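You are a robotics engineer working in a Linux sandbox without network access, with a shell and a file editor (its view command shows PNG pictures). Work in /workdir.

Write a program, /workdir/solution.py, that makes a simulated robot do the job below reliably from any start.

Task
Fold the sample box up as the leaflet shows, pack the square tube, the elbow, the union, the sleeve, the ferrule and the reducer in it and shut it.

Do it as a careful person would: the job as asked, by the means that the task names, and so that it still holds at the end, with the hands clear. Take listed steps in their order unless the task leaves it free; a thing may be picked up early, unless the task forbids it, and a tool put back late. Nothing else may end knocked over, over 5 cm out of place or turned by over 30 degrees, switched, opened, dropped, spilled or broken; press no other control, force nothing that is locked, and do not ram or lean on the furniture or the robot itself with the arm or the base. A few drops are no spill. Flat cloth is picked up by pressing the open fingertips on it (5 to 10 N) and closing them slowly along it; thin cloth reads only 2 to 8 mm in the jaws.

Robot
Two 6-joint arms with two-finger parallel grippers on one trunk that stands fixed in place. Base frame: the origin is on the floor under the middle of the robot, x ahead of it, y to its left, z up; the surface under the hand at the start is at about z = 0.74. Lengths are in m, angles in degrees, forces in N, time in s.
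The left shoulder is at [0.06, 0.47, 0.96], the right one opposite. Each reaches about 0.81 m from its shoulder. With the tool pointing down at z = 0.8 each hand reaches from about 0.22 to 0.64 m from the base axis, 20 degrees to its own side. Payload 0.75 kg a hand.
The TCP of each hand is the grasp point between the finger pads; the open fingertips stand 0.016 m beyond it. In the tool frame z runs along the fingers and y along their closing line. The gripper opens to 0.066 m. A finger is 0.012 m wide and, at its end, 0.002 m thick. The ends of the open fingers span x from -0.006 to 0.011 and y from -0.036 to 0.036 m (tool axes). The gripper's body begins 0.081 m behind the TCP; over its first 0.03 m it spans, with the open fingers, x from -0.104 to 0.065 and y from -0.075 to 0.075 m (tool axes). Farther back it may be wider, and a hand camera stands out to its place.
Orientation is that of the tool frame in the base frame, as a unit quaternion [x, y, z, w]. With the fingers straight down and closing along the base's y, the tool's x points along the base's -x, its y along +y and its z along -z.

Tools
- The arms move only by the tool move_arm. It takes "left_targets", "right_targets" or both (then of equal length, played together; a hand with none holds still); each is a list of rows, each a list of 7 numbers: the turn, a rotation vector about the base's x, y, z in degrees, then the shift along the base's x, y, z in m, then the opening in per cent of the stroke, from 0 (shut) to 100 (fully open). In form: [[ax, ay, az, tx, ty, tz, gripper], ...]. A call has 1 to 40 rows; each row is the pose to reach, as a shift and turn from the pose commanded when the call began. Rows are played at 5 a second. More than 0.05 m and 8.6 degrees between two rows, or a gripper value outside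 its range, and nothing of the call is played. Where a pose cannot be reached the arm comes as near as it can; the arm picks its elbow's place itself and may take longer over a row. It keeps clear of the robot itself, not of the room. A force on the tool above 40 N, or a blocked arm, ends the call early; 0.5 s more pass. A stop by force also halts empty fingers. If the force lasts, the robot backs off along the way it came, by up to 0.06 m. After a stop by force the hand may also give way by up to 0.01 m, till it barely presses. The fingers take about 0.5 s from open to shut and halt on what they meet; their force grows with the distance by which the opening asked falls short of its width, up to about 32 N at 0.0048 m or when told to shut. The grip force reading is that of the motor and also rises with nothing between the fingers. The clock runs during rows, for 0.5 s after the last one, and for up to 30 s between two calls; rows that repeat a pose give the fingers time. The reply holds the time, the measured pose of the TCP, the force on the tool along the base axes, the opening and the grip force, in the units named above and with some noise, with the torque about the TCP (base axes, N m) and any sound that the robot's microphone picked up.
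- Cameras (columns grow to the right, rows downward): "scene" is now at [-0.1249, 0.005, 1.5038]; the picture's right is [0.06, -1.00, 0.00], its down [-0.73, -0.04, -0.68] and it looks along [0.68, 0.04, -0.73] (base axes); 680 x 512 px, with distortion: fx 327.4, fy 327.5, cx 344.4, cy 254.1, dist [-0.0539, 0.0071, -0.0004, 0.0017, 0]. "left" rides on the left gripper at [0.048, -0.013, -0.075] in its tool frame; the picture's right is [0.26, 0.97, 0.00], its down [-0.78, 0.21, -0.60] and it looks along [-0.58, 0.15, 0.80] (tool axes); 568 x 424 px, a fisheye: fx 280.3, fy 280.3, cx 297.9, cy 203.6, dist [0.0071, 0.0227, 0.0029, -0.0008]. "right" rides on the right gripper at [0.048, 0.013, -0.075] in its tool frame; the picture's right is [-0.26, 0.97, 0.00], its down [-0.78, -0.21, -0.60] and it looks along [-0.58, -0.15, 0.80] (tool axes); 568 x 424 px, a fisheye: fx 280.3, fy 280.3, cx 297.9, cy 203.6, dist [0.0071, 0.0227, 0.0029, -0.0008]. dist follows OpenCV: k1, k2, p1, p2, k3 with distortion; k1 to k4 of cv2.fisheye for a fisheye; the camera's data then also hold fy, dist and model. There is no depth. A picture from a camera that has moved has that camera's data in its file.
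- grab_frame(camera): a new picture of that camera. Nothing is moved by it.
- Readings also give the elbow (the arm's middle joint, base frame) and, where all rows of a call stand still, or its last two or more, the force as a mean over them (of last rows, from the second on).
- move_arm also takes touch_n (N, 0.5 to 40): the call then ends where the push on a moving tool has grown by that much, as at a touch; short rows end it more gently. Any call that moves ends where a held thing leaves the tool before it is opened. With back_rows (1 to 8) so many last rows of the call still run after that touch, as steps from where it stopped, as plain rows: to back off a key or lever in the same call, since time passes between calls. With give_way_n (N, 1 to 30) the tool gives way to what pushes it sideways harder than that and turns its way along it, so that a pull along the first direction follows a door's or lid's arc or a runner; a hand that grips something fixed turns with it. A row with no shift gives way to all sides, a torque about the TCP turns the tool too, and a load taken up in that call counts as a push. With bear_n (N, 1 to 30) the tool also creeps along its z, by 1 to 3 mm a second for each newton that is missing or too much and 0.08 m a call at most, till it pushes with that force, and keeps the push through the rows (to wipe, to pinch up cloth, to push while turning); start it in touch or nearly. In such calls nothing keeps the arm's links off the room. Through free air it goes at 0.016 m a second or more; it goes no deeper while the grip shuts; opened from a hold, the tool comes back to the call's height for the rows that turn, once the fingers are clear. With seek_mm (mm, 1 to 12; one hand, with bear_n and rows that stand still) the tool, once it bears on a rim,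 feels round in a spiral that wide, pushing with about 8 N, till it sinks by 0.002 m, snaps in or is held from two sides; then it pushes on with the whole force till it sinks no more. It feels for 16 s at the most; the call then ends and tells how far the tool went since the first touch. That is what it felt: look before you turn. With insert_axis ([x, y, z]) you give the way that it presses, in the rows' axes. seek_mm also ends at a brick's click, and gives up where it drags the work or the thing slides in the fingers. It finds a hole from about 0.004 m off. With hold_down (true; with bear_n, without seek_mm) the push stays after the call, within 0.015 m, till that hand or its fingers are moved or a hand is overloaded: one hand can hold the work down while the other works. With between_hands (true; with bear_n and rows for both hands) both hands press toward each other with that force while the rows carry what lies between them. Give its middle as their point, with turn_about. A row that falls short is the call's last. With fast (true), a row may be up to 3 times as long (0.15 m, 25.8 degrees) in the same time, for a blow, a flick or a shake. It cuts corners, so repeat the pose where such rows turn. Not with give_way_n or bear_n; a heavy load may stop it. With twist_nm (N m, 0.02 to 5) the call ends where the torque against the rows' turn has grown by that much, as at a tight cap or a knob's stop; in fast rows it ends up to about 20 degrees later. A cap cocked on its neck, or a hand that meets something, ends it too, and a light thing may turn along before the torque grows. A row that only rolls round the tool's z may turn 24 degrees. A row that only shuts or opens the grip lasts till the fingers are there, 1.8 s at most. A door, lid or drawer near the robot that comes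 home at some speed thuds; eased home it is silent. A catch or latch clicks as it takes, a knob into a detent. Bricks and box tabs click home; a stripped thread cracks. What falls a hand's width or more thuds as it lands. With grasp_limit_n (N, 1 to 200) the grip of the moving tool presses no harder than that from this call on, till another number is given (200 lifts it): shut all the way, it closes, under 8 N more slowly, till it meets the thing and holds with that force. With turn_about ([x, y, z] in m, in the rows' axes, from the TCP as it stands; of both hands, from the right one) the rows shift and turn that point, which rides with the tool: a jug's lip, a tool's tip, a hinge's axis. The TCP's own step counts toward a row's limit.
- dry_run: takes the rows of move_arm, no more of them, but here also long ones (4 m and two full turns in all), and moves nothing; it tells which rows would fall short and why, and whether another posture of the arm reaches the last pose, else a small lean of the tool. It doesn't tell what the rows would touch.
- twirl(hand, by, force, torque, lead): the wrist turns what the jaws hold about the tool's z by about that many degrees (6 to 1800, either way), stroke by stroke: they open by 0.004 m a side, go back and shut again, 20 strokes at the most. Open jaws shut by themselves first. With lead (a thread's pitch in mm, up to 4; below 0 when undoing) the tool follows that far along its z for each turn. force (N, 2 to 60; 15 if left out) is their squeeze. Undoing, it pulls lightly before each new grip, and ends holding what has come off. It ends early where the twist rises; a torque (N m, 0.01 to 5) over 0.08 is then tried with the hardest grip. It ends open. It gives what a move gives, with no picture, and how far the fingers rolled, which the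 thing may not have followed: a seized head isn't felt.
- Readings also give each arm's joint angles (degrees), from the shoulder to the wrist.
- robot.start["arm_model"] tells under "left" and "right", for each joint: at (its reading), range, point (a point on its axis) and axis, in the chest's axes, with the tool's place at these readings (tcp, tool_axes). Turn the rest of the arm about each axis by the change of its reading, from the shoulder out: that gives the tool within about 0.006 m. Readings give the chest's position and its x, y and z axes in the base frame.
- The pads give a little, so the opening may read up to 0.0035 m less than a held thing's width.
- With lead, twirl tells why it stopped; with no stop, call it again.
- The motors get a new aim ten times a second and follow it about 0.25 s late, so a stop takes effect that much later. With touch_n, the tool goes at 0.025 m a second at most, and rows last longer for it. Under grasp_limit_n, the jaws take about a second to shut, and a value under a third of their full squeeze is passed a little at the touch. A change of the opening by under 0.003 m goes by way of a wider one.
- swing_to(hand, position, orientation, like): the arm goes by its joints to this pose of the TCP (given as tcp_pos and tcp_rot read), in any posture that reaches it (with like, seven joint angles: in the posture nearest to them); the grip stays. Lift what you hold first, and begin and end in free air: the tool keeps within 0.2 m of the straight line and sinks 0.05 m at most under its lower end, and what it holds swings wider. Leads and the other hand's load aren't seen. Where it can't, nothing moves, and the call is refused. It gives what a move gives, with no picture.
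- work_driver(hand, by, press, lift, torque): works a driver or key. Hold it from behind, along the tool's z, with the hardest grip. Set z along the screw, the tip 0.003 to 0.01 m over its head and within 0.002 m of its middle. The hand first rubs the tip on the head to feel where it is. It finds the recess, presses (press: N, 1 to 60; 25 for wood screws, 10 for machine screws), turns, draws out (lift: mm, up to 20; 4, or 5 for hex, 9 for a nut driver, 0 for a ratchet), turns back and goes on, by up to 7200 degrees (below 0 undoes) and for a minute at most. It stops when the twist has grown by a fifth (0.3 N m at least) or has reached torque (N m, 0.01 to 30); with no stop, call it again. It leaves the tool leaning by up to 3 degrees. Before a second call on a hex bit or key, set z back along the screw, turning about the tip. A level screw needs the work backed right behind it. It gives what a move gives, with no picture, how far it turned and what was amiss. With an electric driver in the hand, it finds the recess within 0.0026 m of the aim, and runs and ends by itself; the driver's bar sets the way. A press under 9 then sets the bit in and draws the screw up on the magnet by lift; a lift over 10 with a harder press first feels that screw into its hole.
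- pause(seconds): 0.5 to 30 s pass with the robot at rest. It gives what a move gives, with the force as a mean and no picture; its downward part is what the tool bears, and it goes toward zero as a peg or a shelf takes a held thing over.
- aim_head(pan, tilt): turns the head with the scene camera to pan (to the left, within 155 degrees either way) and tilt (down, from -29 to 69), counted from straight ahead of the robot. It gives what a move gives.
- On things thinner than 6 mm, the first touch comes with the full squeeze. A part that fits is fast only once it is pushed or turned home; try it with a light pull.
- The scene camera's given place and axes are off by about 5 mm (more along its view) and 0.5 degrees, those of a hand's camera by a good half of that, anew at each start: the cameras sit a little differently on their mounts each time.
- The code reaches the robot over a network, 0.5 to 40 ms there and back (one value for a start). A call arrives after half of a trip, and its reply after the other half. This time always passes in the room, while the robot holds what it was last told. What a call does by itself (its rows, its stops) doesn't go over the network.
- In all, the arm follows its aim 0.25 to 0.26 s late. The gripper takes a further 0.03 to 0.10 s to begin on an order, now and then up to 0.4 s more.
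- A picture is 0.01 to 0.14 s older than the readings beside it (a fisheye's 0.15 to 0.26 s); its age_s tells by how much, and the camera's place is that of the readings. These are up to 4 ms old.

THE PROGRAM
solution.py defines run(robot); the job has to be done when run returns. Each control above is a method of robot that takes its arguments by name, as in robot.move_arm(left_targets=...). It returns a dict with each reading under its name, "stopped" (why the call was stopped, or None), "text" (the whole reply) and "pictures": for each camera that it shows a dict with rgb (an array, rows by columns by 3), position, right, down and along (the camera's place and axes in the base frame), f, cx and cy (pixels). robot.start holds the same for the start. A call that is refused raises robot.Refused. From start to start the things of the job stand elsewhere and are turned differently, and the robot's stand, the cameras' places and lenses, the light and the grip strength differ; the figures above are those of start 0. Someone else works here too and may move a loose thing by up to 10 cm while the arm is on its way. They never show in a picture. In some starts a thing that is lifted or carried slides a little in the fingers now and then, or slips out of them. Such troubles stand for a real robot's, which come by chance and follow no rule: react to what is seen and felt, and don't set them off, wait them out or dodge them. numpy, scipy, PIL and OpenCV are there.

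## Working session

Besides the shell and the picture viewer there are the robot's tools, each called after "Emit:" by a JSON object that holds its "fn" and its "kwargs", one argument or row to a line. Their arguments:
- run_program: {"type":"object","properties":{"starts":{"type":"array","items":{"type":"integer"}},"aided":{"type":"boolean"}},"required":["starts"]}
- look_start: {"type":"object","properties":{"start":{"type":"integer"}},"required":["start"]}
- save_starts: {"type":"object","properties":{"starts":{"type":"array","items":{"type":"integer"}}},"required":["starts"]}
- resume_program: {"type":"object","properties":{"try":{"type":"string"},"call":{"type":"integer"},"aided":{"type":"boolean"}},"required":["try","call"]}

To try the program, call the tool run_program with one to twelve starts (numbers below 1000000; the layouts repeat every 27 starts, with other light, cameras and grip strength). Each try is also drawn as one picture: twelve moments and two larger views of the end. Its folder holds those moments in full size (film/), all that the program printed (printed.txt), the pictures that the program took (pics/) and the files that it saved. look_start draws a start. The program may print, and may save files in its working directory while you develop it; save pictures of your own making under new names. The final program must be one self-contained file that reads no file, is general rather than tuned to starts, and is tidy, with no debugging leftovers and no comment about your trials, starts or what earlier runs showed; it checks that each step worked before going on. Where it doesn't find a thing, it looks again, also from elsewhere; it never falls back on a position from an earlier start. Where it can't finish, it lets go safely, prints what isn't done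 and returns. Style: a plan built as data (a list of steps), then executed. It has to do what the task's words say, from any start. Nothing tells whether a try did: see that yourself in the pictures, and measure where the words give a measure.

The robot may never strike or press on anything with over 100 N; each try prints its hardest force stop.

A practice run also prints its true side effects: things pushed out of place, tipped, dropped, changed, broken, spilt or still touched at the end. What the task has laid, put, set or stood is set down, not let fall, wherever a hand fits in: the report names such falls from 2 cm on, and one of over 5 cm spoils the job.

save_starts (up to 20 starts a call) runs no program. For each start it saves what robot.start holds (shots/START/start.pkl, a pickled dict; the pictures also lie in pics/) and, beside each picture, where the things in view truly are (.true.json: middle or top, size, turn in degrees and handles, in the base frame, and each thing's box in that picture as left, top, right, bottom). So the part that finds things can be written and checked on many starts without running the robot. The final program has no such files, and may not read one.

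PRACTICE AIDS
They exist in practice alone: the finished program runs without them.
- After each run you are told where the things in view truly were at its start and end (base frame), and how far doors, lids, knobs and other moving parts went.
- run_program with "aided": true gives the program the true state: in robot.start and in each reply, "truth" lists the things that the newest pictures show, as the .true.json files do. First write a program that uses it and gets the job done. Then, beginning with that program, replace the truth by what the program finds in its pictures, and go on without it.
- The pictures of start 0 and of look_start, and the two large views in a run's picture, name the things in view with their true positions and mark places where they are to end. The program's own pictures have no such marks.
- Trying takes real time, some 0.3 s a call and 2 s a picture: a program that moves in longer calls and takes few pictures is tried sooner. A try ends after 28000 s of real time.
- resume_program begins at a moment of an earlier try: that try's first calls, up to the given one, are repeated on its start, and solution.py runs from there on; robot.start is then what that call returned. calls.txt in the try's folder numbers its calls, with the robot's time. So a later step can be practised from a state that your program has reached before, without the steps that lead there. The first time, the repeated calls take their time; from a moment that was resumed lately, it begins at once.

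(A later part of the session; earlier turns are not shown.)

```bash
cd /workdir; cat src/d_rig.py src/f_track.py tools/dev.py; cat exp/r.py tools/ed.py
```

```text
# ---------------------------------------------------------------- the robot

class Way:
    """A way point of one hand: tool pose, finger gap (None keeps it) and the force that it is to press with."""

    def __init__(self, pose, gap=None, push=(0, 0, 0)):
        self.pose, self.gap, self.push = pose, gap, np.array(push, float)


class Rig:
    """Moves the calibrated arms and takes pictures."""

    def __init__(self, robot):
        self.robot = robot
        self.arms = {side: Arm(robot.start, side) for side in ("left", "right")}
        self.scene_error, self.casts = np.eye(4), {}
        self.clicks, self.squeeze = 0, FULL_SQUEEZE

    def note(self, reply):
        for arm in self.arms.values():
            arm.read(reply)
        self.clicks += str(reply.get("heard")).count("click")
        return reply

    def look(self, camera):
        picture = Picture(self.robot.grab_frame(camera=camera)["pictures"][camera])
        dark = picture.light < np.percentile(picture.light, 90) - 0.95
        dark &= picture.warmth < np.median(picture.warmth[dark]) + 0.3
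        if camera == "scene":
            picture.pose = self.scene_error @ picture.pose
        else:
            arm = self.arms[camera]
            picture.pose, picture.q = arm.pose @ arm.mount, arm.q
        if camera not in self.casts:
            self.casts[camera] = picture.table_cast()
        picture.cast = self.casts[camera]
        picture.hidden = cv2.dilate(cv2.morphologyEx(dark.astype(np.float32), cv2.MORPH_OPEN, np.ones((4, 4))), np.ones((5, 5)))
        return picture

    def command(self, arm, order, q):
        """Commands a pose outright. Rows only tell changes, and a stop leaves it unknown what they start from."""
        self.note(self.robot.swing_to(hand=arm.side, position=order[:3, 3].tolist(),
                                      orientation=Rotation.from_matrix(order[:3, :3]).as_quat().tolist(),
                                      like=np.degrees(np.insert(q, 2, 0)).tolist()))
        arm.order, arm.lost = order, False

    def swing(self, arm, q):
        arm.way = np.sign(q - arm.q)
        self.command(arm, arm.chain(q)[0], q)
        arm.goal, arm.aim, arm.push = arm.pose, arm.q, np.zeros(3)

    def trace(self, arm, ways, speed, after=None):
        """Rows (joint readings, gap, push) along straight lines through the way points, from here or after a row."""
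        rows, q = [], after[0] if after else arm.q
        last = Way(arm.true_pose(q), *after[1:]) if after else Way(arm.goal, arm.opening, arm.push)
        for way in ways:
            way = Way(way.pose, last.gap if way.gap is None else way.gap, way.push)
            distance, angle = apart(last.pose, way.pose)
            count = int(max(distance / (0.2 * speed), angle / min(6.0, 80 * speed), abs(way.gap - last.gap) / 0.025) + 0.999) or 1
            for share in np.arange(1, count + 1) / count:
                q, error = arm.solve(blend(last.pose, way.pose, share), q)
                if error > 0.002:
                    raise Trouble(f"the {arm.side} hand cannot reach {way.pose[:3, 3].round(3)}")
                rows.append((q, last.gap + share * (way.gap - last.gap), last.push + share * (way.push - last.push)))
            last = way
        return rows

    def other(self, arm):
        return self.arms["left" if arm.side == "right" else "right"]

    def room(self, arm, rows):
        """How near the hand comes to the other one along these rows."""
        other = self.other(arm)
        return min(hand_distance(apply(arm.true_pose(q), hand_points(gap)), other.goal, other.opening) for q, gap, _ in rows)

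    def play(self, tracks, rest=1):
        """Plays rows for one or both arms together; the shorter track waits at its end."""
        if len(tracks) == 1 and any(not arm.lost and self.room(arm, rows[1:] or rows) <= 0 for arm, rows in tracks.items()):
            raise Trouble("the hands would meet")
        length = max(len(rows) for rows in tracks.values()) + rest
        orders = [{arm: (arm.order, arm.opening) for arm in self.arms.values()} for _ in range(length)]
        for arm, rows in tracks.items():
            rows = rows + rows[-1:] * (length - len(rows))
            for order, pose, row in zip(orders, arm.orders([row[0] for row in rows], [row[2] for row in rows]), rows):
                order[arm] = (pose, row[1])
        while orders:
            orders = orders[self.send(orders):]
        for arm, rows in tracks.items():
            arm.goal, arm.push = arm.true_pose(rows[-1][0]), rows[-1][2]

    def send(self, orders):
        """Makes one call of as many orders as fit into it, and tells how many of them are done."""
        steps, last = [], {arm: arm.order for arm in self.arms.values()}
        for index, order in enumerate(orders):
            spans = [apart(last[arm], pose) for arm, (pose, _) in order.items()]
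            count = int(max(max(distance / 0.048, angle / 8.3) for distance, angle in spans)) + 1
            steps += [(index + part // count, {arm: (blend(last[arm], pose, part / count), gap) for arm, (pose, gap) in order.items()})
                      for part in range(1, count + 1)]
            last = {arm: pose for arm, (pose, _) in order.items()}
        steps = steps[:40]
        reply = self.note(self.robot.move_arm(grasp_limit_n=self.squeeze, **{arm.side + "_targets": [
            [*np.degrees(rotvec(step[arm][0][:3, :3] @ arm.order[:3, :3].T)).tolist(),
             *(step[arm][0][:3, 3] - arm.order[:3, 3]).tolist(), float(np.clip(step[arm][1] / STROKE, 0, 1) * 100)]
            for _, step in steps] for arm in last}))
        stop, row = str(reply["stopped"]), re.search(r"row (\d+)", str(reply["stopped"]))
        done, step = steps[min(int(row[1]), len(steps)) - 1 if row else -1]
        for arm in last:
            arm.order, arm.opening = step[arm]
        if (reply["stopped"] or "out of reach" in reply["text"]) and not ("left the tool" in stop and self.take_up()):
            for arm in last:
                arm.order, arm.goal, arm.aim, arm.push, arm.lost = arm.reading.copy(), arm.pose, arm.q, np.zeros(3), True
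            raise Halted(stop if reply["stopped"] else "a pose was out of reach")
        return done

    def take_up(self):
        """Commands the poses again at which a harmless stop came, and tells whether the robot took them."""
        try:
            for arm in sorted(self.arms.values(), key=lambda arm: -np.linalg.norm(arm.push)):
                self.command(arm, arm.order, arm.q)
        except self.robot.Refused:
            return False
        return True

    def move(self, arm, ways, speed=0.06, rest=1):
        self.play({arm: self.trace(arm, ways, speed)}, rest)

    def steer(self, arm, ways, speed=0.04, most=7.0):
        """Takes way points one call at a time, each time pushing harder against what held the hand off the last one."""
        extra = np.zeros(3)
        for way in ways:
            self.move(arm, [Way(way.pose, way.gap, way.push + extra)], speed)
            reach = arm.jacobian(arm.q)[1][:3]
            extra += 0.7 * np.linalg.solve(reach / STIFFNESS @ reach.T, (arm.goal - arm.pose)[:3, 3])
            extra *= min(1, most / np.linalg.norm(extra))

    def glide(self, arm, q, gap=None, first=None):
        """Rows that take the joints straight to a posture."""
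        gap, first = arm.opening if gap is None else gap, arm.q if first is None else first
        count = int(max(np.abs(q - first).max() / 0.16, apart(arm.true_pose(first), arm.true_pose(q))[0] / 0.03)) + 1
        return [(first + (q - first) * share, gap, np.zeros(3)) for share in np.arange(1, count + 1) / count]

    def posture(self, arm, pose, near=None):
        found, near = arm.postures(pose), arm.q if near is None else near
        if not found:
            raise Trouble(f"the {arm.side} hand cannot reach {pose[:3, 3].round(3)}")
        return min(found, key=lambda q: np.abs(q - near)[3:].sum() + 0.5 * abs(q[3]))


# ---------------------------------------------------------------- following the box

def fit_box(pictures, box, doubts, spans):
    """Fits the box's place on the table and its creases to pictures, each of which may be a little off.

    doubts gives for each crease how many degrees it may differ from the angle that the box has now.
    Gives the fitted box and, for each of its edge points in view, whether the pictures confirm it.
    """
    creases, guess = list(doubts), box
    box, size = Box(box.pose, box.angles), 6 + len(doubts)
    prior = 1 / np.r_[1e-4, 1e-4, 0.3, 0.05, 0.05, 1e-5, np.radians(list(doubts.values())),
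                      np.tile([0.006] * 3 + [0.002] * 3, len(pictures))] ** 2
    errors = np.zeros((len(pictures), 6))
    for span in spans:
        matches = [match_edges(picture, Box(shifted(box.pose, error), box.angles), span * (1 if picture.fisheye else 0.4) + 1)
                   for picture, error in zip(pictures, errors)]
        for _ in range(3):
            state = np.r_[np.zeros(6), np.radians([box.angles[name] - guess.angles[name] for name in creases]), errors.ravel()]
            information, pull, fits = np.diag(prior), -prior * state, [[False]]
            for index, (picture, match) in enumerate(zip(pictures, matches)):
                if len(match[0]):
                    misfit, slopes = edge_equations(picture, Box(shifted(box.pose, errors[index]), box.angles), match, creases)
                    weight = match[4] / (1 + (misfit / (0.2 * span + 0.3)) ** 2) / (1 + 0.3 * span)
                    columns = np.r_[:size, size + 6 * index + np.arange(6)]
                    slopes = np.hstack([slopes, slopes[:, :6]])
                    information[np.ix_(columns, columns)] += slopes.T @ (slopes * weight[:, None])
                    pull[columns] += slopes.T @ (weight * misfit)
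                    fits.append((np.abs(misfit) < 1.5) & (match[4] > 0))
            step = np.linalg.solve(information, pull)
            box.pose = shifted(box.pose, step[:6] * [0, 0, 1, 1, 1, 0])
            box.angles |= {name: box.angles[name] + np.degrees(change) for name, change in zip(creases, step[6:])}
            errors += step[size:].reshape(-1, 6)
    return box, np.concatenate(fits)


def cover(pictures, box):
    """How many square centimetres of card the box's outline covers in the pictures, less what else it covers."""
    shares, total = np.linspace(0, 0.75, 4)[:, None], 0.0
    rims = [(corners[:, None] + shares * (np.roll(corners, -1, 0) - corners)[:, None]).reshape(-1, 3) for corners in box.corners().values()]
    for picture in pictures:
        brown = picture.brown[::2, ::2]
        mask = np.zeros(brown.shape, np.uint8)
        for rim in np.split(picture.project(np.vstack(rims)), np.cumsum([len(rim) for rim in rims[:-1]])):
            cv2.fillPoly(mask, [np.round(rim * 8).astype(np.int32)], 1, shift=4)
        total += brown[mask > 0].sum() * (200 * apart(picture.pose, box.pose)[0] / picture.focal[0]) ** 2
    return total


def fit_creases(pictures, box, expected, spans):
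    """Fits a box some of whose creases should have gone to new angles, but may have stayed or stopped on the way.

    Gives the box that the pictures bear out best and the share of its edges that they confirm.
    """
    old = {name: box.angles[name] for name in expected}
    guesses = [expected, old, {name: (old[name] + angle) / 2 for name, angle in expected.items()}]
    for angles in guesses[:2]:
        for name in [*expected] * min(len(expected), 2):
            angles = max((angles | {name: angle} for angle in (angles[name], *range(-30 * ("ear" in name), 121, 10))),
                         key=lambda angles: cover(pictures, box.changed(angles)) - abs(angles[name] - expected[name]) / 50)
        guesses.append(angles)
    fits = []
    for index, angles in enumerate(guesses):
        if all(any(abs(angles[name] - earlier[name]) > 12 for name in angles) for earlier in guesses[:index]):
            fitted, confirmed = fit_box(pictures, box.changed(angles), dict.fromkeys(NAMES[1:], 2.0) | dict.fromkeys(angles, 8.0), spans)
            fits.append((cover(pictures, fitted) + 0.25 * confirmed.sum() - 0.4 * (~confirmed).sum() + 3 * (index == 0), fitted, confirmed.mean()))
    return max(fits, key=lambda fit: fit[0])[1:]

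# ---- development helpers
import pickle, os, sys, time
from PIL import Image, ImageDraw
np.set_printoptions(precision=1, suppress=True, linewidth=200)
class Spy:
    def __init__(s, robot):
        s.r = robot; s.start = robot.start; s.Refused = robot.Refused; s.n = 0; s.truth = {}; s.log = []; s.pics = []; s.t = 0
    def __getattr__(s, name):
        if name.startswith('__'): raise AttributeError(name)
        def call(**k):
            s.n += 1
            r = getattr(s.r, name)(**k)
            s.t = r.get('time', s.t)
            for t in r.get('truth', []) or []: s.truth[t['name'].replace('sample box ', '')] = dict(t, call=s.n)
            known = ('stops so far','time','left_','right_','chest','head pan','left joints allow','right joints allow')
            extra = [l for l in r['text'].splitlines() if not l.startswith(known)] if name != 'grab_frame' else []
            new={k:v for k,v in r.items() if k not in s.start and 'joints allow' not in k and 'stop' not in k and k not in ('truth','left_mean force','right_mean force','pictures','heard','taken')}
            if new: print('   new',s.n,str(new)[:200])
            if extra or r['stopped']: print(f'  [{s.n} {name}]', ' '.join(extra).replace('; the commanded pose is now the measured one','').replace('(the readings are from after the stop)','')[:200])
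            s.log.append((s.n, name, k, {a: b for a, b in r.items() if a not in ('pictures', 'text')}))
            return r
        return call
    def tr(s):
        b = s.truth.get('sample box', {})
        return f"box {b.get('centre')} {b.get('yaw')} t{b.get('tilt')} " + ' '.join(f"{n}={t['now']:.0f}" for n, t in sorted(s.truth.items()) if 'now' in t and t['call'] >= s.n - 3 and abs(t['now']) > .5)
def save(name, obj, spy):
    rig = obj if isinstance(obj, Rig) else obj.rig
    r = rig.robot; rig.robot = None
    def plain(o, top=False):
        if isinstance(o, np.ndarray): return o
        if isinstance(o, Arm) and not top: return ('__arm__', o.side)
        if isinstance(o, Rig): return ('__obj__', 'Rig', {k: {s: plain(a, True) for s, a in v.items()} if k == 'arms' else plain(v) for k, v in o.__dict__.items()})
        if type(o).__module__ == Rig.__module__ and not callable(o): return ('__obj__', type(o).__name__, {k: plain(v) for k, v in o.__dict__.items()})
        if isinstance(o, dict): return {k: plain(v) for k, v in o.items()}
        if isinstance(o, list): return [plain(v) for v in o]
        return o
    pickle.dump((plain(obj), spy.n), open(f'{name}.pkl', 'wb')); rig.robot = r
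def load(path, spy=None):
    def back(o):
        if isinstance(o, tuple) and len(o) == 3 and isinstance(o[0], str) and o[0] == '__obj__':
            x = object.__new__(globals()[{'Job':'Packer'}.get(o[1],o[1])]); x.__dict__.update({k: back(v) for k, v in o[2].items()}); return x
        if isinstance(o, dict): return {k: back(v) for k, v in o.items()}
        if isinstance(o, list): return [back(v) for v in o]
        return o
    o, n = pickle.load(open(path, 'rb')); o = back(o)
    (o if isinstance(o, Rig) else o.rig).robot = spy
    for k, v in o.__dict__.items():
        if isinstance(v, tuple) and len(v) == 2 and isinstance(v[0], str) and v[0] == '__arm__': o.__dict__[k] = o.rig.arms[v[1]]
    if spy: spy.n = n
    o.__dict__.setdefault('packed',{}); o.__dict__.setdefault('missed',[])
    (o if isinstance(o, Rig) else o.rig).__dict__.setdefault('clicks',0); (o if isinstance(o, Rig) else o.rig).__dict__.setdefault('squeeze',200); (o if isinstance(o, Rig) else o.rig).__dict__.setdefault('casts',{})
    for a in (o if isinstance(o, Rig) else o.rig).arms.values(): a.__dict__.setdefault('lost',False); a.__dict__.setdefault('aim',a.q)
    if spy and os.path.basename(os.getcwd())!='workdir':
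        rig=o if isinstance(o, Rig) else o.rig
        for a in rig.arms.values(): rig.command(a,a.order,a.q)
    return o
def overlay(pic, box, name, crop=None, scale=2):
    im = Image.fromarray(pic.rgb).resize((pic.rgb.shape[1] * scale, pic.rgb.shape[0] * scale), Image.BICUBIC); d = ImageDraw.Draw(im)
    if box is not None:
        m = match_edges(pic, box, 2); fr = np.array(list(box.frames().values()))[m[0]]
        for u, v in (pic.project(np.einsum('nij,nj->ni', fr[:, :3, :3], m[1]) + fr[:, :3, 3]) + .5) * scale - .5: d.ellipse([u - .7, v - .7, u + .7, v + .7], fill=(0, 255, 255))
    if pic.fisheye: im = im.rotate(180)
    elif box is not None:
        u, v = pic.project(apply(box.pose, [0, .04, .03])) * scale; im = im.crop((u - 150 * scale, v - 112 * scale, u + 150 * scale, v + 112 * scale))
    im.save(name)
def watch(rig):
    from scipy.spatial import cKDTree
    play=Rig.play
    def checked(self,tracks,rest=1,**k):
        for a,rows in tracks.items():
            o=[b for b in self.arms.values() if b is not a][0]; w=[]
            q=np.degrees([r[0]+a.offsets for r in rows])
            P=[apply(a.true_pose(r[0]),hand_points(r[1])) for r in rows]
            if np.abs(q[:,4]).min()<10 or q[:,4].min()<0: w.append(f'q5 {q[:,4].min():.0f}..{q[:,4].max():.0f} q4 {q[:,3].min():.0f}..{q[:,3].max():.0f}')
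            if o not in tracks:
                d=self.room(a,rows)
                if d<.012: w.append(f'hands {d:.3f}')
            P=np.vstack(P); d=np.hypot(np.maximum(P[:,0]-.17,0),np.maximum(P[:,2]-.83,0)).min()
            if d<.017: w.append(f'plate {d:.3f}')
            if w and not QUIET: print('   !',self.robot.n+1,a.side,w,[f.name for f in __import__('traceback').extract_stack()[-4:-1]])
        return play(self,tracks,rest,**k)
    Rig.play=checked
def short(n): return n.replace('right ','R').replace('left ','L').replace(' wall','').replace('wall ','').replace('lid ','').replace('front ear','fe').replace('back ear','be')
def mine(n): return short({'+':'right ','-':'left '}.get(n[-1],'')+n.rstrip('+-'))
def report(job,tag):
    spy=job.rig.robot; b=spy.truth.get('sample box',{}); T=job.box.pose
    tr={short(n):t['now'] for n,t in spy.truth.items() if 'now' in t and t['call']>=spy.n-2}
    s=' '.join(f"{mine(n)} {a:.0f}/{tr[mine(n)]:.0f}" if mine(n) in tr else f"{mine(n)} {a:.0f}" for n,a in job.box.angles.items() if (abs(a)>3 or abs(tr.get(mine(n),0))>3) and (mine(n) not in MUTE or abs(a-tr.get(mine(n),a))>6))
    print(f"{spy.n} {tag}: box {T[0,3]*1000:.0f} {T[1,3]*1000:.0f} {bearing(T[:3,0]):.1f}"+(f" / {b['centre'][0]*1000:.0f} {b['centre'][1]*1000:.0f} {b['yaw']:.0f} t{b['tilt']}" if b else '')+' | '+s)
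MUTE=set(); LEAST=[3]
def probe(job,tag,cams=('scene','left','right')):
    for c in cams: job.rig.look(c)
    spy=job.rig.robot; b=spy.truth.get('sample box',{})
    print(f"{spy.n} ~{tag}",*[round(c*1000) for c in b.get('centre',[])[:2]],b.get('yaw'),f"t{b.get('tilt')}",' '.join(f"{short(n)} {t['now']:.{int(LEAST[0]<1)}f}" for n,t in spy.truth.items() if 'now' in t and t['call']>spy.n-len(cams) and abs(t["now"])>LEAST[0] and short(n) not in MUTE),*[f"{a.side[0]} d{((a.pose-a.goal)[:3,3]*1000).round().astype(int).tolist()} F{a.force.round().astype(int).tolist()} g{a.gap*1000:.0f}" for a in job.rig.arms.values() if a.side[0] not in MUTE])
Job.probe=probe
LOG=[]; QUIET=[1]
def say(job,s): LOG.append(s)
Job.say=say; Job.lifts=LOG
def seen(job,pics,box,share,folds):
    spy=job.rig.robot; tr={short(n):t['now'] for n,t in spy.truth.items() if 'now' in t and t['call']>spy.n-3}
    V=(dict(n=spy.n,pics=[pack_pic(p) for p in pics],guess=(job.box.pose,dict(job.box.angles)),fit=(box.pose,dict(box.angles)),truth={n:tr[mine(n)] for n in box.angles if mine(n) in tr},folds=folds,box=spy.truth.get('sample box'),hands=[(a.pose,a.gap) for a in job.rig.arms.values()]))
    pickle.dump(V,open(f'view{spy.n:03d}.pkl','wb'))
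    b=spy.truth.get('sample box'); T=box.pose; s=f'[{spy.n} {share:.2f}'
    if b and b['call']>spy.n-3:
        e=np.hypot(*(T[:2,3]-b['centre'][:2]))*1000; a=wrap(bearing(T[:3,0])-b['yaw'])
        if e>9 or abs(a)>2.5 or b['tilt']>1: s+=f' ERR {e:.0f}mm {a:.0f}deg t{b["tilt"]}'
    m=apart(T,job.box.pose)
    if m[0]>.015 or m[1]>5: s+=f' moved {m[0]*1000:.0f} {m[1]:.0f}'
    for n,a in box.angles.items():
        t=V['truth'].get(n)
        if n in folds or (t is not None and (abs(t-a)>7 and n not in ('top','inner') or abs(t-LAST.get(n,0))>8)): s+=f' {mine(n)} {a:.0f}'+(f'/{t:.0f}' if t is not None else '')
    LAST.update(V['truth']); LOG.append(s+']')
LAST={}
Job.seen=seen
def perr(job,n,pose):
    t=job.rig.robot.truth.get(n)
    if not t: return ''
    d=true_pose(n,t); per=KINDS[n].period; e=np.hypot(*(d-pose)[:2,3])*1000; a=(bearing((inverse(d)@pose)[:3,0])+per/2)%per-per/2 if per else 0
    return f'e{e:.0f}'+(f'/{a:.0f}' if abs(a)>6 else '')+(f' tilt{t["tilt"]:.0f}' if t['tilt']>8 else '')+(' old' if job.rig.robot.n-t['call']>3 else '')
def surveyed(job,sights):
    f=best_sights(sights,job.packed); LOG.append(f'<{job.rig.robot.n} '+' '.join(f"{n[:3]} {max([s for s,p,m in sights if m==n and (n not in f or p is f[n])]+[0]):.2f} "+(perr(job,n,f[n]) if n in f else 'MISS') for n in KINDS if n not in job.packed)+'>')
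def sighted(job,n,pic,score,pose,before):
    spy=job.rig.robot; pickle.dump(dict(pic=pack_pic(pic),name=n,pose=pose,before=before,truth=dict(spy.truth),box=(job.box.pose,job.box.angles)),open(f'part{spy.n:03d}.pkl','wb'))
    LOG.append(f'({spy.n} {n[:3]} {score:.2f} d{apart(pose,before)[0]*1000:.0f} {perr(job,n,pose)})')
Job.surveyed=surveyed; Job.sighted=sighted
ATTEMPT=Step.attempt
Job.watched=()
def go(job,first=0,last=None,tries=4,onward=False):
    global TRIES; TRIES=tries
    spy=job.rig.robot; att=ATTEMPT
    def attempt(step,job,again):
        try: att(step,job,again)
        finally: print(PLAN.index(step) if step in PLAN else '',spy.n,' '.join(LOG)); LOG.clear()
    Step.attempt=attempt
    for i in range(first,len(PLAN) if last is None else last):
        n=[job.named(k,*PLAN[i].arguments[:1] or [0]) for k in PLAN[i].folds][:1]
        Job.watched=[k for k in spy.truth if n and short(k) in [mine(n[0])]+['inner']*(n[0]=='top')]
        if not carry_out(job,PLAN[i]):
            print('NOT DONE',PLAN[i].title)
            if not onward: return False
            job.let_go(); job.stand_by(job.front,job.rear)
        save(f's{i}_{spy.n}',job,spy)
    print('DONE t',spy.t); return True

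def joints(job,a):
    g=a.solve(a.goal,a.q)[0]; c=a.invert(a.order,a.q)[0]
    print('     q',np.degrees(a.q).round().astype(int).tolist(),'q-goal',np.degrees(a.q-g).round(1).tolist(),'q-cmd',np.degrees(a.q-c).round(1).tolist(),'way',a.way.astype(int).tolist())

def pack_pic(p): return dict(png=cv2.imencode('.png',np.ascontiguousarray(p.rgb))[1].tobytes(),pose=p.pose,focal=p.focal,centre=p.centre,dist=p.dist,fisheye=p.fisheye,cast=p.cast)

def true_pose(n,t):
    c=np.array(t['centre']); P=frame((c[0],c[1],TABLE))@turn(Z,t['yaw'])
    if n=='elbow': P=P@turn(Z,45)@frame((0,-.0105,0))
    return P
def part_report(job,n):
    t=job.rig.robot.truth[n]; d=inverse(job.parts[n])@true_pose(n,t)
    print('   ',n,'planned',(apply(inverse(job.box.pose),job.parts[n][:3,3])[:2]*1000).round(),round(bearing(job.parts[n][:3,0])),'true-planned',(true_pose(n,t)-job.parts[n])[:2,3]*1000,round(bearing(d[:3,0])) if KINDS[n].period else '','z',t['centre'][2],'tilt',t['tilt'],'age',job.rig.robot.n-t['call'])
def stepwise(job,every=1,names=('front wall','wall top','inner wall'),cam=None):
    mv=Rig.move; last=['']
    def move(rig,arm,ways,speed=.06,rest=1):
        for i in range(0,len(ways),every):
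            mv(rig,arm,ways[i:i+every],speed,rest)
            rig.look(cam or arm.side); t=rig.robot.truth; sg=np.sign(arm.pose[:3,1]@job.toward(0,-1))
            tips=[(apply(inverse(job.box.pose),apply(arm.pose,TIP+Y*s*sg*arm.gap/2))[1:]*1000).round().astype(int).tolist() for s in (1,-1)]
            print(rig.robot.n,*tips,'d',(job.box.pose[:3,:3].T@(arm.pose-arm.goal)[:3,3]*1000)[1:].round().astype(int).tolist(),*[f"{short(n)[0]}{t[n]['now']:.0f}" for n in names if n in t and t[n]['call']==rig.robot.n],'c'*rig.clicks,file=open('steps.txt','a'))
    Rig.move=move
    return lambda: setattr(Rig,'move',mv)
def run(robot):
    spy=Spy(robot); job=load('/workdir/runs/079_start12/s8_170.pkl',spy); watch(job.rig)
    job.track(); job.probe('start')
    MUTE.update('Rbe Lbe Rfe Lfe Rside Lside'.split())
    go(job,9,12,tries=1)
def sub(path,pairs):
    s=open(path).read()
    for a,b in pairs:
        assert a in s,(path,a)
        s=s.replace(a,b)
    open(path,'w').write(s)
def between(path,a,b,new):
    s=open(path).read(); i=s.index(a); j=s.index(b,i+1) if b else len(s); open(path,'w').write(s[:i]+new+s[j:])
```

```bash
cd /workdir; cat src/a_geom.py src/b_arm.py; ls runs | tail -8
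```

```text
import re
from functools import cached_property
from itertools import combinations, product

import cv2
import numpy as np
from scipy.ndimage import gaussian_filter, map_coordinates, median_filter
from scipy.optimize import least_squares
from scipy.spatial.distance import cdist
from scipy.spatial.transform import Rotation

TABLE = 0.74
CARD = 0.0016
X, Y, Z = np.eye(3)


class Trouble(Exception):
    """A step that could not be done."""


class Halted(Trouble):
    """A move that ended early."""


# ---------------------------------------------------------------- geometry

def unit(v):
    v = np.asarray(v, float)
    return v / (np.linalg.norm(v, axis=-1, keepdims=True) + 1e-12)


def rot(vector):
    """Rotation matrix of a rotation vector in radians."""
    return cv2.Rodrigues(np.asarray(vector, float))[0]


def rotvec(matrix):
    return Rotation.from_matrix(matrix).as_rotvec()


def frame(place=(0, 0, 0), axes=None):
    pose = np.eye(4)
    pose[:3, 3] = place
    if axes is not None:
        pose[:3, :3] = axes
    return pose


def turn(axis, degrees, pivot=(0, 0, 0)):
    """The rigid motion that turns about an axis through a pivot."""
    axes = rot(unit(axis) * np.radians(degrees))
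    return frame(pivot - axes @ np.asarray(pivot, float), axes)


def inverse(pose):
    return frame(-pose[:3, :3].T @ pose[:3, 3], pose[:3, :3].T)


def apply(pose, points):
    return np.asarray(points, float) @ pose[:3, :3].T + pose[:3, 3]


def twist(values):
    """A small motion given as rotation vector and shift."""
    return frame(values[3:6], rot(values[:3]))


def blend(first, second, share):
    step = rotvec(second[:3, :3] @ first[:3, :3].T)
    return frame(first[:3, 3] + share * (second[:3, 3] - first[:3, 3]), rot(step * share) @ first[:3, :3])


def apart(first, second):
    """Distance and angle (degrees) between two poses."""
    return (np.linalg.norm(first[:3, 3] - second[:3, 3]),
            np.degrees(np.linalg.norm(rotvec(second[:3, :3] @ first[:3, :3].T))))


def wrap(degrees):
    return (degrees + 180) % 360 - 180


def heading(degrees):
    return np.array([np.cos(np.radians(degrees)), np.sin(np.radians(degrees)), 0.0])


def bearing(vector):
    return np.degrees(np.arctan2(vector[1], vector[0]))


def tool_axes(along, closing):
    """Tool axes with the fingers along one direction and their closing line nearest to another."""
    z = unit(along)
    y = unit(closing - z * np.dot(closing, z))
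    return np.column_stack([np.cross(y, z), y, z])


# ---------------------------------------------------------------- pictures

class Picture:
    """One picture with its lens, its pose in the room and two maps: log brightness and log red/blue."""

    def __init__(self, data):
        self.rgb = np.asarray(data["rgb"])[..., :3]
        axes = Rotation.from_matrix(np.column_stack([data["right"], data["down"], data["along"]])).as_matrix()
        self.pose = frame(data["position"], axes)
        self.focal = np.array([data["f"], data.get("fy", data["f"])], float)
        self.centre = np.array([data["cx"], data["cy"]], float)
        self.dist = np.array(data.get("dist", np.zeros(5)), float)
        self.fisheye = data.get("model") == "fisheye"
        values = self.rgb.astype(np.float32) + 4
        self.warmth = gaussian_filter(np.log(values[..., 0] / values[..., 2]), 0.8)
        self.light = gaussian_filter(np.log(values.mean(2)), 0.7)
        self.hidden, self.cast = np.zeros(self.light.shape, np.float32), (0.0, 0.0)

    def table_cast(self):
        """The colour ratios of the table, which is the bright and least brown part of what lies at its height."""
        pixels = self.project(np.stack(np.broadcast_arrays(np.arange(0.3, 0.68, 0.008)[:, None], np.arange(-0.52, 0.52, 0.008), TABLE), -1))
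        light, warmth = self.sample(self.light, pixels), self.sample(self.warmth, pixels)
        if (light > 0).sum() < 100:
            raise Trouble("the table is not in view")
        lit = light > np.percentile(light[light > 0], 90) - 0.5
        table = pixels[lit & (warmth < np.percentile(warmth[lit], 15) + 0.12)]
        return [np.median(self.sample(layer, table)) for layer in self.ratios]

    @cached_property
    def ratios(self):
        logs = np.log(gaussian_filter(self.rgb.astype(np.float32) + 4, (0.7, 0.7, 0)))
        return logs[..., 0] - logs[..., 1], logs[..., 1] - logs[..., 2]

    @cached_property
    def colours(self):
        """Log red/green and log green/blue, both against the table's, and log brightness."""
        return [layer - cast for layer, cast in zip(self.ratios, self.cast)] + [self.light]

    @cached_property
    def brown(self):
        """Up to 1 where the picture shows card, down to -1 where it shows something else, 0 where the robot hides it."""
        return np.clip((self.colours[0] + self.colours[1] - 0.23) / 0.12, -1, 1) * (1 - self.hidden)

    def lens(self, local):
        """Pixels of points given in the camera's frame."""
        k = self.dist
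        if self.fisheye:
            radius = np.hypot(local[..., 0], local[..., 1]) + 1e-12
            angle = np.minimum(np.arctan2(radius, local[..., 2]), 1.7)
            a2 = angle * angle
            scale = angle * (1 + a2 * (k[0] + a2 * (k[1] + a2 * (k[2] + a2 * k[3])))) / radius
            return local[..., :2] * scale[..., None] * self.focal + self.centre
        depth = np.maximum(local[..., 2], 1e-3)
        x, y = local[..., 0] / depth, local[..., 1] / depth
        r2 = np.minimum(x * x + y * y, 3.0)
        gain = 1 + r2 * (k[0] + r2 * (k[1] + r2 * k[4]))
        bent = np.stack([x * gain + 2 * k[2] * x * y + k[3] * (r2 + 2 * x * x),
                         y * gain + k[2] * (r2 + 2 * y * y) + 2 * k[3] * x * y], -1)
        return bent * self.focal + self.centre

    def project(self, points):
        return self.lens(apply(inverse(self.pose), points))

    def rays(self, pixels):
        pixels = np.asarray(pixels, float).reshape(-1, 1, 2)
        matrix = np.array([[self.focal[0], 0, self.centre[0]], [0, self.focal[1], self.centre[1]], [0, 0, 1]])
        undo = cv2.fisheye.undistortPoints if self.fisheye else cv2.undistortPoints
        flat = undo(pixels, matrix, self.dist).reshape(-1, 2)
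        return unit(np.column_stack([flat, np.ones(len(flat))])) @ self.pose[:3, :3].T

    def on_plane(self, pixels, height):
        rays = self.rays(pixels)
        return self.pose[:3, 3] + rays * ((height - self.pose[2, 3]) / rays[:, 2])[:, None]

    def sample(self, image, pixels, outside=0.0):
        return map_coordinates(image, [pixels[..., 1], pixels[..., 0]], order=1, cval=outside)


# ---------------------------------------------------------------- arms

JOINTS = [0, 1, 3, 4, 5, 6]
STROKE = 0.066
FULL_SQUEEZE = 200
TIP = np.array([0.003, 0.0, 0.0168])
MOUNTS = {"left": frame((0.0482, -0.0127, -0.0748), rot((-0.5439, -0.4181, 1.2644))),
          "right": frame((0.0482, 0.0128, -0.0742), rot((-0.4481, -0.5825, 1.7594)))}
FINGER = np.array([(0.008, 0.0, 0.0168), (-0.0019, 0.0, 0.0169), (-0.0273, 0.0069, -0.055), (0.0165, 0.0199, -0.025),
                   (0.008, 0.0024, 0.0168), (-0.0019, 0.002, 0.0169), (-0.013, 0.02, -0.025), (-0.028, 0.026, -0.055),
                   (0.028, 0.0069, -0.042), (0.028, 0.026, -0.042), (0.028, 0.0069, -0.055), (0.028, 0.026, -0.06),
                   (-0.02, 0.008, -0.081), (0.02, 0.008, -0.081), (-0.02, 0.03, -0.081), (0.02, 0.03, -0.081)])
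STIFFNESS = np.array([110.0, 265.0, 227.0, 15.0, 37.0, 10.0])


class Arm:
    """Kinematics of one arm, its calibration and the play that friction leaves in its joints."""

    def __init__(self, start, side):
        model = start["arm_model"][side]
        self.side = side
        self.sign = 1 if side == "left" else -1
        self.zero = np.radians(np.array(model["at"])[JOINTS])
        self.limits = np.radians(np.array(model["range"])[JOINTS])
        self.pivots = np.array(model["point"])[JOINTS] + start["chest position"]
        self.axes = unit(np.array(model["axis"])[JOINTS])
        self.home = frame(np.add(model["tcp"], start["chest position"]),
                          Rotation.from_matrix(np.array(model["tool_axes"]).T).as_matrix())
        self.shoulder = self.pivots[1]
        self.offsets = np.zeros(6)
        self.mount = MOUNTS[side]
        self.way = np.zeros(6)
        self.opening = STROKE
        self.push = np.zeros(3)
        self.read(start)
        self.order = self.reading.copy()
        self.goal, self.aim, self.lost = self.pose, self.q, False

    def chain(self, q):
        """The flange pose at these joint angles, with each joint's axis and a point on it."""
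        axes, place = np.eye(3), np.zeros(3)
        lines, points = [], []
        for axis, pivot, angle in zip(self.axes, self.pivots, q - self.zero):
            lines.append(axes @ axis)
            points.append(axes @ pivot + place)
            step = rot(axis * angle)
            place = place + axes @ (pivot - step @ pivot)
            axes = axes @ step
        return frame(place, axes) @ self.home, np.array(lines), np.array(points)

    def jacobian(self, q):
        pose, lines, points = self.chain(q)
        return pose, np.vstack([np.cross(lines, pose[:3, 3] - points).T, lines.T])

    def invert(self, target, q, rounds=40, damping=2e-6):
        """Joint angles near q that bring the flange to the target, and the error that is left."""
        for _ in range(rounds):
            pose, jacobian = self.jacobian(q)
            error = np.r_[target[:3, 3] - pose[:3, 3], 0.2 * rotvec(target[:3, :3] @ pose[:3, :3].T)]
            if np.linalg.norm(error) < 3e-5:
                break
            jacobian[3:] *= 0.2
            step = jacobian.T @ np.linalg.solve(jacobian @ jacobian.T + damping * np.eye(6), error)
            q = np.clip(q + step * min(1.0, 0.3 / np.abs(step).max()), *self.limits.T)
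        return q, np.linalg.norm(error)

    def true_pose(self, q):
        return self.chain(q + self.offsets)[0]

    def solve(self, pose, q):
        """Joint readings at which the fingers truly stand at this pose."""
        q, error = self.invert(pose, q + self.offsets)
        return q - self.offsets, error

    def read(self, reply):
        self.reading = frame(reply[self.side + "_tcp_pos"], Rotation.from_quat(reply[self.side + "_tcp_rot"]).as_matrix())
        rough = np.radians(np.array(reply[self.side + "_joint angles"])[JOINTS])
        self.q = self.invert(self.reading, rough, 2, 2e-3)[0]
        self.gap, self.grip = reply[self.side + "_finger_gap"], reply[self.side + "_finger_force"]
        self.force = np.array(reply[self.side + "_ft_force"])

    @property
    def pose(self):
        return self.true_pose(self.q)

    def lag(self, q):
        """How far each joint sags under the arm's weight, and how far friction makes it trail its order."""
        pose, lines, points = self.chain(q)
        hand = pose[:3, 3] - 0.1 * pose[:3, 2]
        arm_lever = np.cross(0.3 * points[2] + 0.35 * points[4] + 0.35 * hand - points[1], lines[1])[2]
        hand_lever = np.cross(hand - points[4], lines[4])[2]
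        return (np.radians([0, 3.6 * arm_lever, 0.33, 0, 2.8 * hand_lever, 0]),
                np.radians([0.14, 0.4 + 1.9 * arm_lever, 0.38, 0.12, 0.22, 0.14]))

    def orders(self, path, pushes):
        """Poses to command so that the joints, lagging by their play, follow a path of joint angles."""
        poses = []
        for q, push in zip(path, pushes):
            aim = q + self.jacobian(q)[1][:3].T @ push / STIFFNESS
            moved = np.abs(aim - self.aim) > np.radians(0.06)
            self.way, self.aim = np.where(moved, np.sign(aim - self.aim), self.way), np.where(moved, aim, self.aim)
            sag, play = self.lag(q)
            poses.append(self.chain(aim + self.way * play - sag)[0])
        return poses

    def postures(self, pose):
        """The sets of joint readings that reach a pose, elbow up."""
        wrist = pose[:3, 3] - 0.2 * pose[:3, 2] - self.shoulder
        swing = -self.sign * np.arctan2(wrist[1], wrist[0])
        first = self.solve(pose, self.q)
        found = [first[0]] if first[1] < 3e-4 else []
        for roll, pitch, spin in ((0, 1, 0), (0, 1, 2.2), (0, 1, -2.2), (1.5, 1, -1.5), (-1.5, 1, 1.5), (0, -0.5, 1), (0, -0.5, -1)):
            if found:
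                break
            q, error = self.solve(pose, np.array([swing, 0.5, 1.5, roll, pitch, spin]))
            found += [q] * bool(error < 3e-4)
        for q in found[:1]:
            flipped = q + self.offsets
            flipped[3:] = flipped[3] + np.pi, -flipped[4], flipped[5] + np.pi
            flipped[[3, 5]] = (flipped[[3, 5]] + np.pi) % (2 * np.pi) - np.pi
            other, error = self.solve(pose, flipped - self.offsets)
            found += [other] * bool(error < 3e-4)
        return found


def finger_points(gap):
    """The corners of both fingers in the tool's frame."""
    return np.array([(FINGER + (0, gap / 2, 0)) * (1, side, 1) for side in (-1, 1)])


def hand_blocks(gap):
    """The hand as blocks in the tool's frame, each by two opposite corners."""
    return np.array([[(-0.033, -0.075, -0.115), (0.033, 0.075, -0.081)], [(-0.104, -0.022, -0.135), (-0.04, 0.022, -0.085)],
                     [(0.03, -0.025, -0.1), (0.065, 0.025, -0.07)], [(-0.03, -0.03, -0.24), (0.03, 0.03, -0.12)],
                     [(-0.028, -gap / 2 - 0.027, -0.081), (0.028, gap / 2 + 0.027, -0.04)],
                     [(-0.01, -gap / 2 - 0.012, -0.04), (0.014, gap / 2 + 0.012, 0.017)]])


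def hand_points(gap):
    grid = np.array(np.meshgrid(*[np.linspace(0, 1, 5)] * 3)).reshape(3, -1).T
    return np.vstack([low + grid * (high - low) for low, high in hand_blocks(gap)])


def hand_skin(gap):
    """Points on the tapering fingers and on the corners of the hand's body, in the tool's frame."""
    fingers = [(x, side * (gap / 2 + y), TIP[2] - back) for back in np.arange(0, 0.057, 0.008) for side in (-1, 1)
               for y in (0, 0.002 + 0.43 * back) for x in np.linspace(-0.002 - 0.35 * back, 0.008 + 0.34 * back, 3)]
    return np.vstack([fingers, hand_points(gap)[:375:4]])


def hand_distance(points, pose, gap):
    """How near some points come to a hand."""
    local, blocks = apply(inverse(pose), points)[:, None], hand_blocks(gap)
    return np.linalg.norm(np.maximum(np.maximum(blocks[:, 0] - local, local - blocks[:, 1]), 0), axis=2).min()


def fit_mount(pictures, side):
    """Where the hand's camera sits on the tool, from the outline of the open fingertips."""
    light = np.exp(np.percentile([picture.light for picture in pictures], 75, axis=0))
    places, ways = [], []
    for sign, corners in zip((-1, 1), finger_points(STROKE)):
        for first, second, count, sense in ((4, 3, 14, -1), (0, 1, 6, 1), (1, 2, 18, 1)):
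            for share in np.linspace(0.12, 0.8, count):
                places.append(corners[first] + share * (corners[second] - corners[first]))
                ways.append((corners[second] - corners[first]) * sign * sense)
    places, ways = np.array(places), np.array(ways)

    def pixels(shift, points):
        return pictures[0].lens(apply(inverse(MOUNTS[side]), points - shift))

    shift = np.zeros(3)
    for span in (32, 24, 16, 10, 6, 3):
        spots = pixels(shift, places)
        across = unit((pixels(shift, places + 1e-3 * ways) - spots) @ [[0, 1], [-1, 0]])
        steps = np.arange(-span - 2, span + 2.01, 0.25)
        profile = pictures[0].sample(light, spots[:, None] + across[:, None] * steps[:, None])
        rise = (profile[:, 12:-4] - profile[:, 4:-12]) * (profile[:, :-16] < 0.7 * profile[:, 16:])
        found = spots + across * steps[8:-8][rise.argmax(1)][:, None]
        clear = rise.max(1) > 15
        shift = least_squares(lambda s: np.r_[((pixels(s, places) - found) * across).sum(1) * clear, s / 0.01],
                              shift, x_scale=0.001, loss="cauchy", f_scale=span / 5).x
    return frame(shift) @ MOUNTS[side]
079_start0
079_start10
079_start12
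080_start12
081_start0
081_start10
081_start12
081_start7
```

```bash
cd /workdir; cat runs/081_start7/printed.txt; ls runs/081_start7 | head -80
```

```text
0 27 
1 29 <29 squ 0.75 e5 elb 1.07 e4 uni 0.95 e6 sle 1.02 e5 fer 1.14 e5 red 1.53 e7>
2 56 (31 fer 1.26 d3 e8) gap 24.1 gap 24.1 (38 fer 1.32 d5 e10) (40 sle 1.14 d4 e9) gap 31.1 gap 31.1 (47 sle 1.26 d4 e11) (49 uni 1.41 d1 e5) gap 32.4 gap 31.9 (56 uni 1.61 d6 e3)
3 97 [62 0.86] [68 0.86] -25 + [97 0.92 Lside 80 Lfe -17 Lbe -17]
4 138 [103 0.89 Lfe -18/-15] [109 0.89] -25 + [138 0.90 Rside 84 Rfe -28/-27 Rbe -29/-30]
5 155 [144 0.89 Lbe -15/-14] [155 0.90 Lfe 93]
6 165 [165 0.88 Rfe 91/91]
7 175 [175 0.88 Lbe 90]
8 185 [185 0.89 Rbe 92/91]
9 209 [198 0.89 front 14/14] [209 0.91 front 7/7 top 53/54]
10 219 [219 0.88 top 81/85]
  [238 move_arm] heard: click, click stopped in row 4 (left hand): the held thing left the tool
11 273 [224 0.80 Rside 84/83 Lside 79/79 Lfe 93/90 Lbe 89/90] w6.3 w6.3 w6.0 w6.2 w6.6 w6.1 w6.3 clicks 0 [273 0.89 front 90/90 top 74/96 inner 103/84]
12 301 [279 0.83 Lside 90/90] + [301 0.91 Lwing 92/92]
  [336 move_arm] stopped in row 2 (left hand): the force on the tool passed its limit at 40 N 
13 336 [307 0.85] [313 0.83] -16 +
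stand the near wing up: stopped in row 2 (left hand): the force on the tool passed its limit at 40 N (the readings are from after the stop); the commanded pose is now the measured one
13 372 [344 0.91 Rwing 6/6] [350 0.84] + [372 0.87 Rwing 93/92]
14 400 [378 0.81] + [400 0.88 flap 54/56]
  [421 move_arm] stopped in row 11 (right hand): the held thing left the tool
15 431 [406 0.81] [412 0.82] [431 0.87 back 25 lid -33/-34]
16 433 <433 squ 0.85 e5 elb 1.17 e4 uni 1.13 e6/-7 sle 1.22 e7 fer 1.23 e6 red 1.64 e7>
17 442 (435 squ 0.97 d2 e3) gap 18.9 gap 18.9 (442 squ 1.07 d2 e5)
18 451 (444 elb 1.51 d2 e5) gap 22.7 gap 22.7 (451 elb 0.69 d3 e5)
19 460 (453 uni 1.58 d3 e4) gap 33.9 gap 33.9 (460 uni 0.60 d3 e4)
20 472 (462 sle 1.19 d5 e10) gap 31.9 gap 31.9 (472 sle 0.80 d3 e2)
21 481 (474 fer 1.10 d5 e10) gap 24.6 gap 24.6 (481 fer 0.67 d4 e4)
22 490 (483 red 1.42 d5 e12) gap 40.0 gap 40.0 (490 red 0.77 d4 e1)
23 506 [506 0.85 back 28/28 lid -37/-39 flap 63/65]
shut the lid: the fold is not as it should be
23 525 [510 0.84 back 28/28 lid -38/-39 flap 63/65] [525 0.90 back 92/88 lid 87/93 flap 75/87]
DONE t 1099.1
calls.txt
film
film.png
part031.pkl
part038.pkl
part040.pkl
part047.pkl
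part049.pkl
part056.pkl
part435.pkl
part442.pkl
part444.pkl
part451.pkl
part453.pkl
part460.pkl
part462.pkl
part472.pkl
part474.pkl
part481.pkl
part483.pkl
part490.pkl
pics
printed.txt
s0_27.pkl
s10_219.pkl
s11_273.pkl
s12_301.pkl
s13_372.pkl
s14_400.pkl
s15_431.pkl
s16_433.pkl
s17_442.pkl
s18_451.pkl
s19_460.pkl
s1_29.pkl
s20_472.pkl
s21_481.pkl
s22_490.pkl
s23_525.pkl
s2_56.pkl
s3_97.pkl
s4_138.pkl
s5_155.pkl
s6_165.pkl
s7_175.pkl
s8_185.pkl
s9_209.pkl
solution.py
view062.pkl
view068.pkl
view097.pkl
view103.pkl
view109.pkl
view138.pkl
view144.pkl
view155.pkl
view165.pkl
view175.pkl
view185.pkl
view198.pkl
view209.pkl
view219.pkl
view224.pkl
view273.pkl
view279.pkl
view301.pkl
view307.pkl
view313.pkl
view344.pkl
view350.pkl
view372.pkl
view378.pkl
view400.pkl
view406.pkl
view412.pkl
view431.pkl
view506.pkl
view510.pkl
view525.pkl
```

```bash
cd /workdir; sed -n '412,432p' runs/081_start7/calls.txt | cut -c1-220; ls runs/081_start7/film; ls runs/081_start7/pics | tail -60 | tr '\n' ' '
```

```text
412 788.8 s grab_frame
413 794.0 s move_arm
414 800.0 s move_arm
415 802.2 s move_arm
416 807.0 s move_arm
417 809.2 s move_arm
418 814.5 s move_arm
419 819.1 s move_arm
420 822.6 s move_arm
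421 825.5 s move_arm
422 826.2 s swing_to
423 827.1 s swing_to
424 830.9 s move_arm
425 835.1 s move_arm
426 836.7 s move_arm
427 838.2 s move_arm
428 844.7 s move_arm
429 844.7 s grab_frame
430 844.8 s grab_frame
431 844.8 s grab_frame
432 853.0 s move_arm
00_0s.png
01_76s.png
02_156s.png
03_261s.png
04_405s.png
05_523s.png
06_584s.png
07_700s.png
08_789s.png
09_900s.png
10_1047s.png
11_1099s.png
445_left.json 445_left.png 446_right.json 446_right.png 450_scene.json 450_scene.png 451_left.json 451_left.png 452_right.json 452_right.png 470_scene.json 470_scene.png 471_left.json 471_left.png 472_right.json 472_right.png 474_scene.json 474_scene.png 476_left.json 476_left.png 483_left.json 483_left.png 485_left.json 485_left.png 493_left.json 493_left.png 495_left.json 495_left.png 502_left.json 502_left.png 504_right.json 504_right.png 515_right.json 515_right.png 517_right.json 517_right.png 524_right.json 524_right.png 526_right.json 526_right.png 534_right.json 534_right.png 548_scene.json 548_scene.png 549_left.json 549_left.png 550_right.json 550_right.png 552_scene.json 552_scene.png 553_left.json 553_left.png 554_right.json 554_right.png 567_scene.json 567_scene.png 568_left.json 568_left.png 569_right.json 569_right.png 
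```

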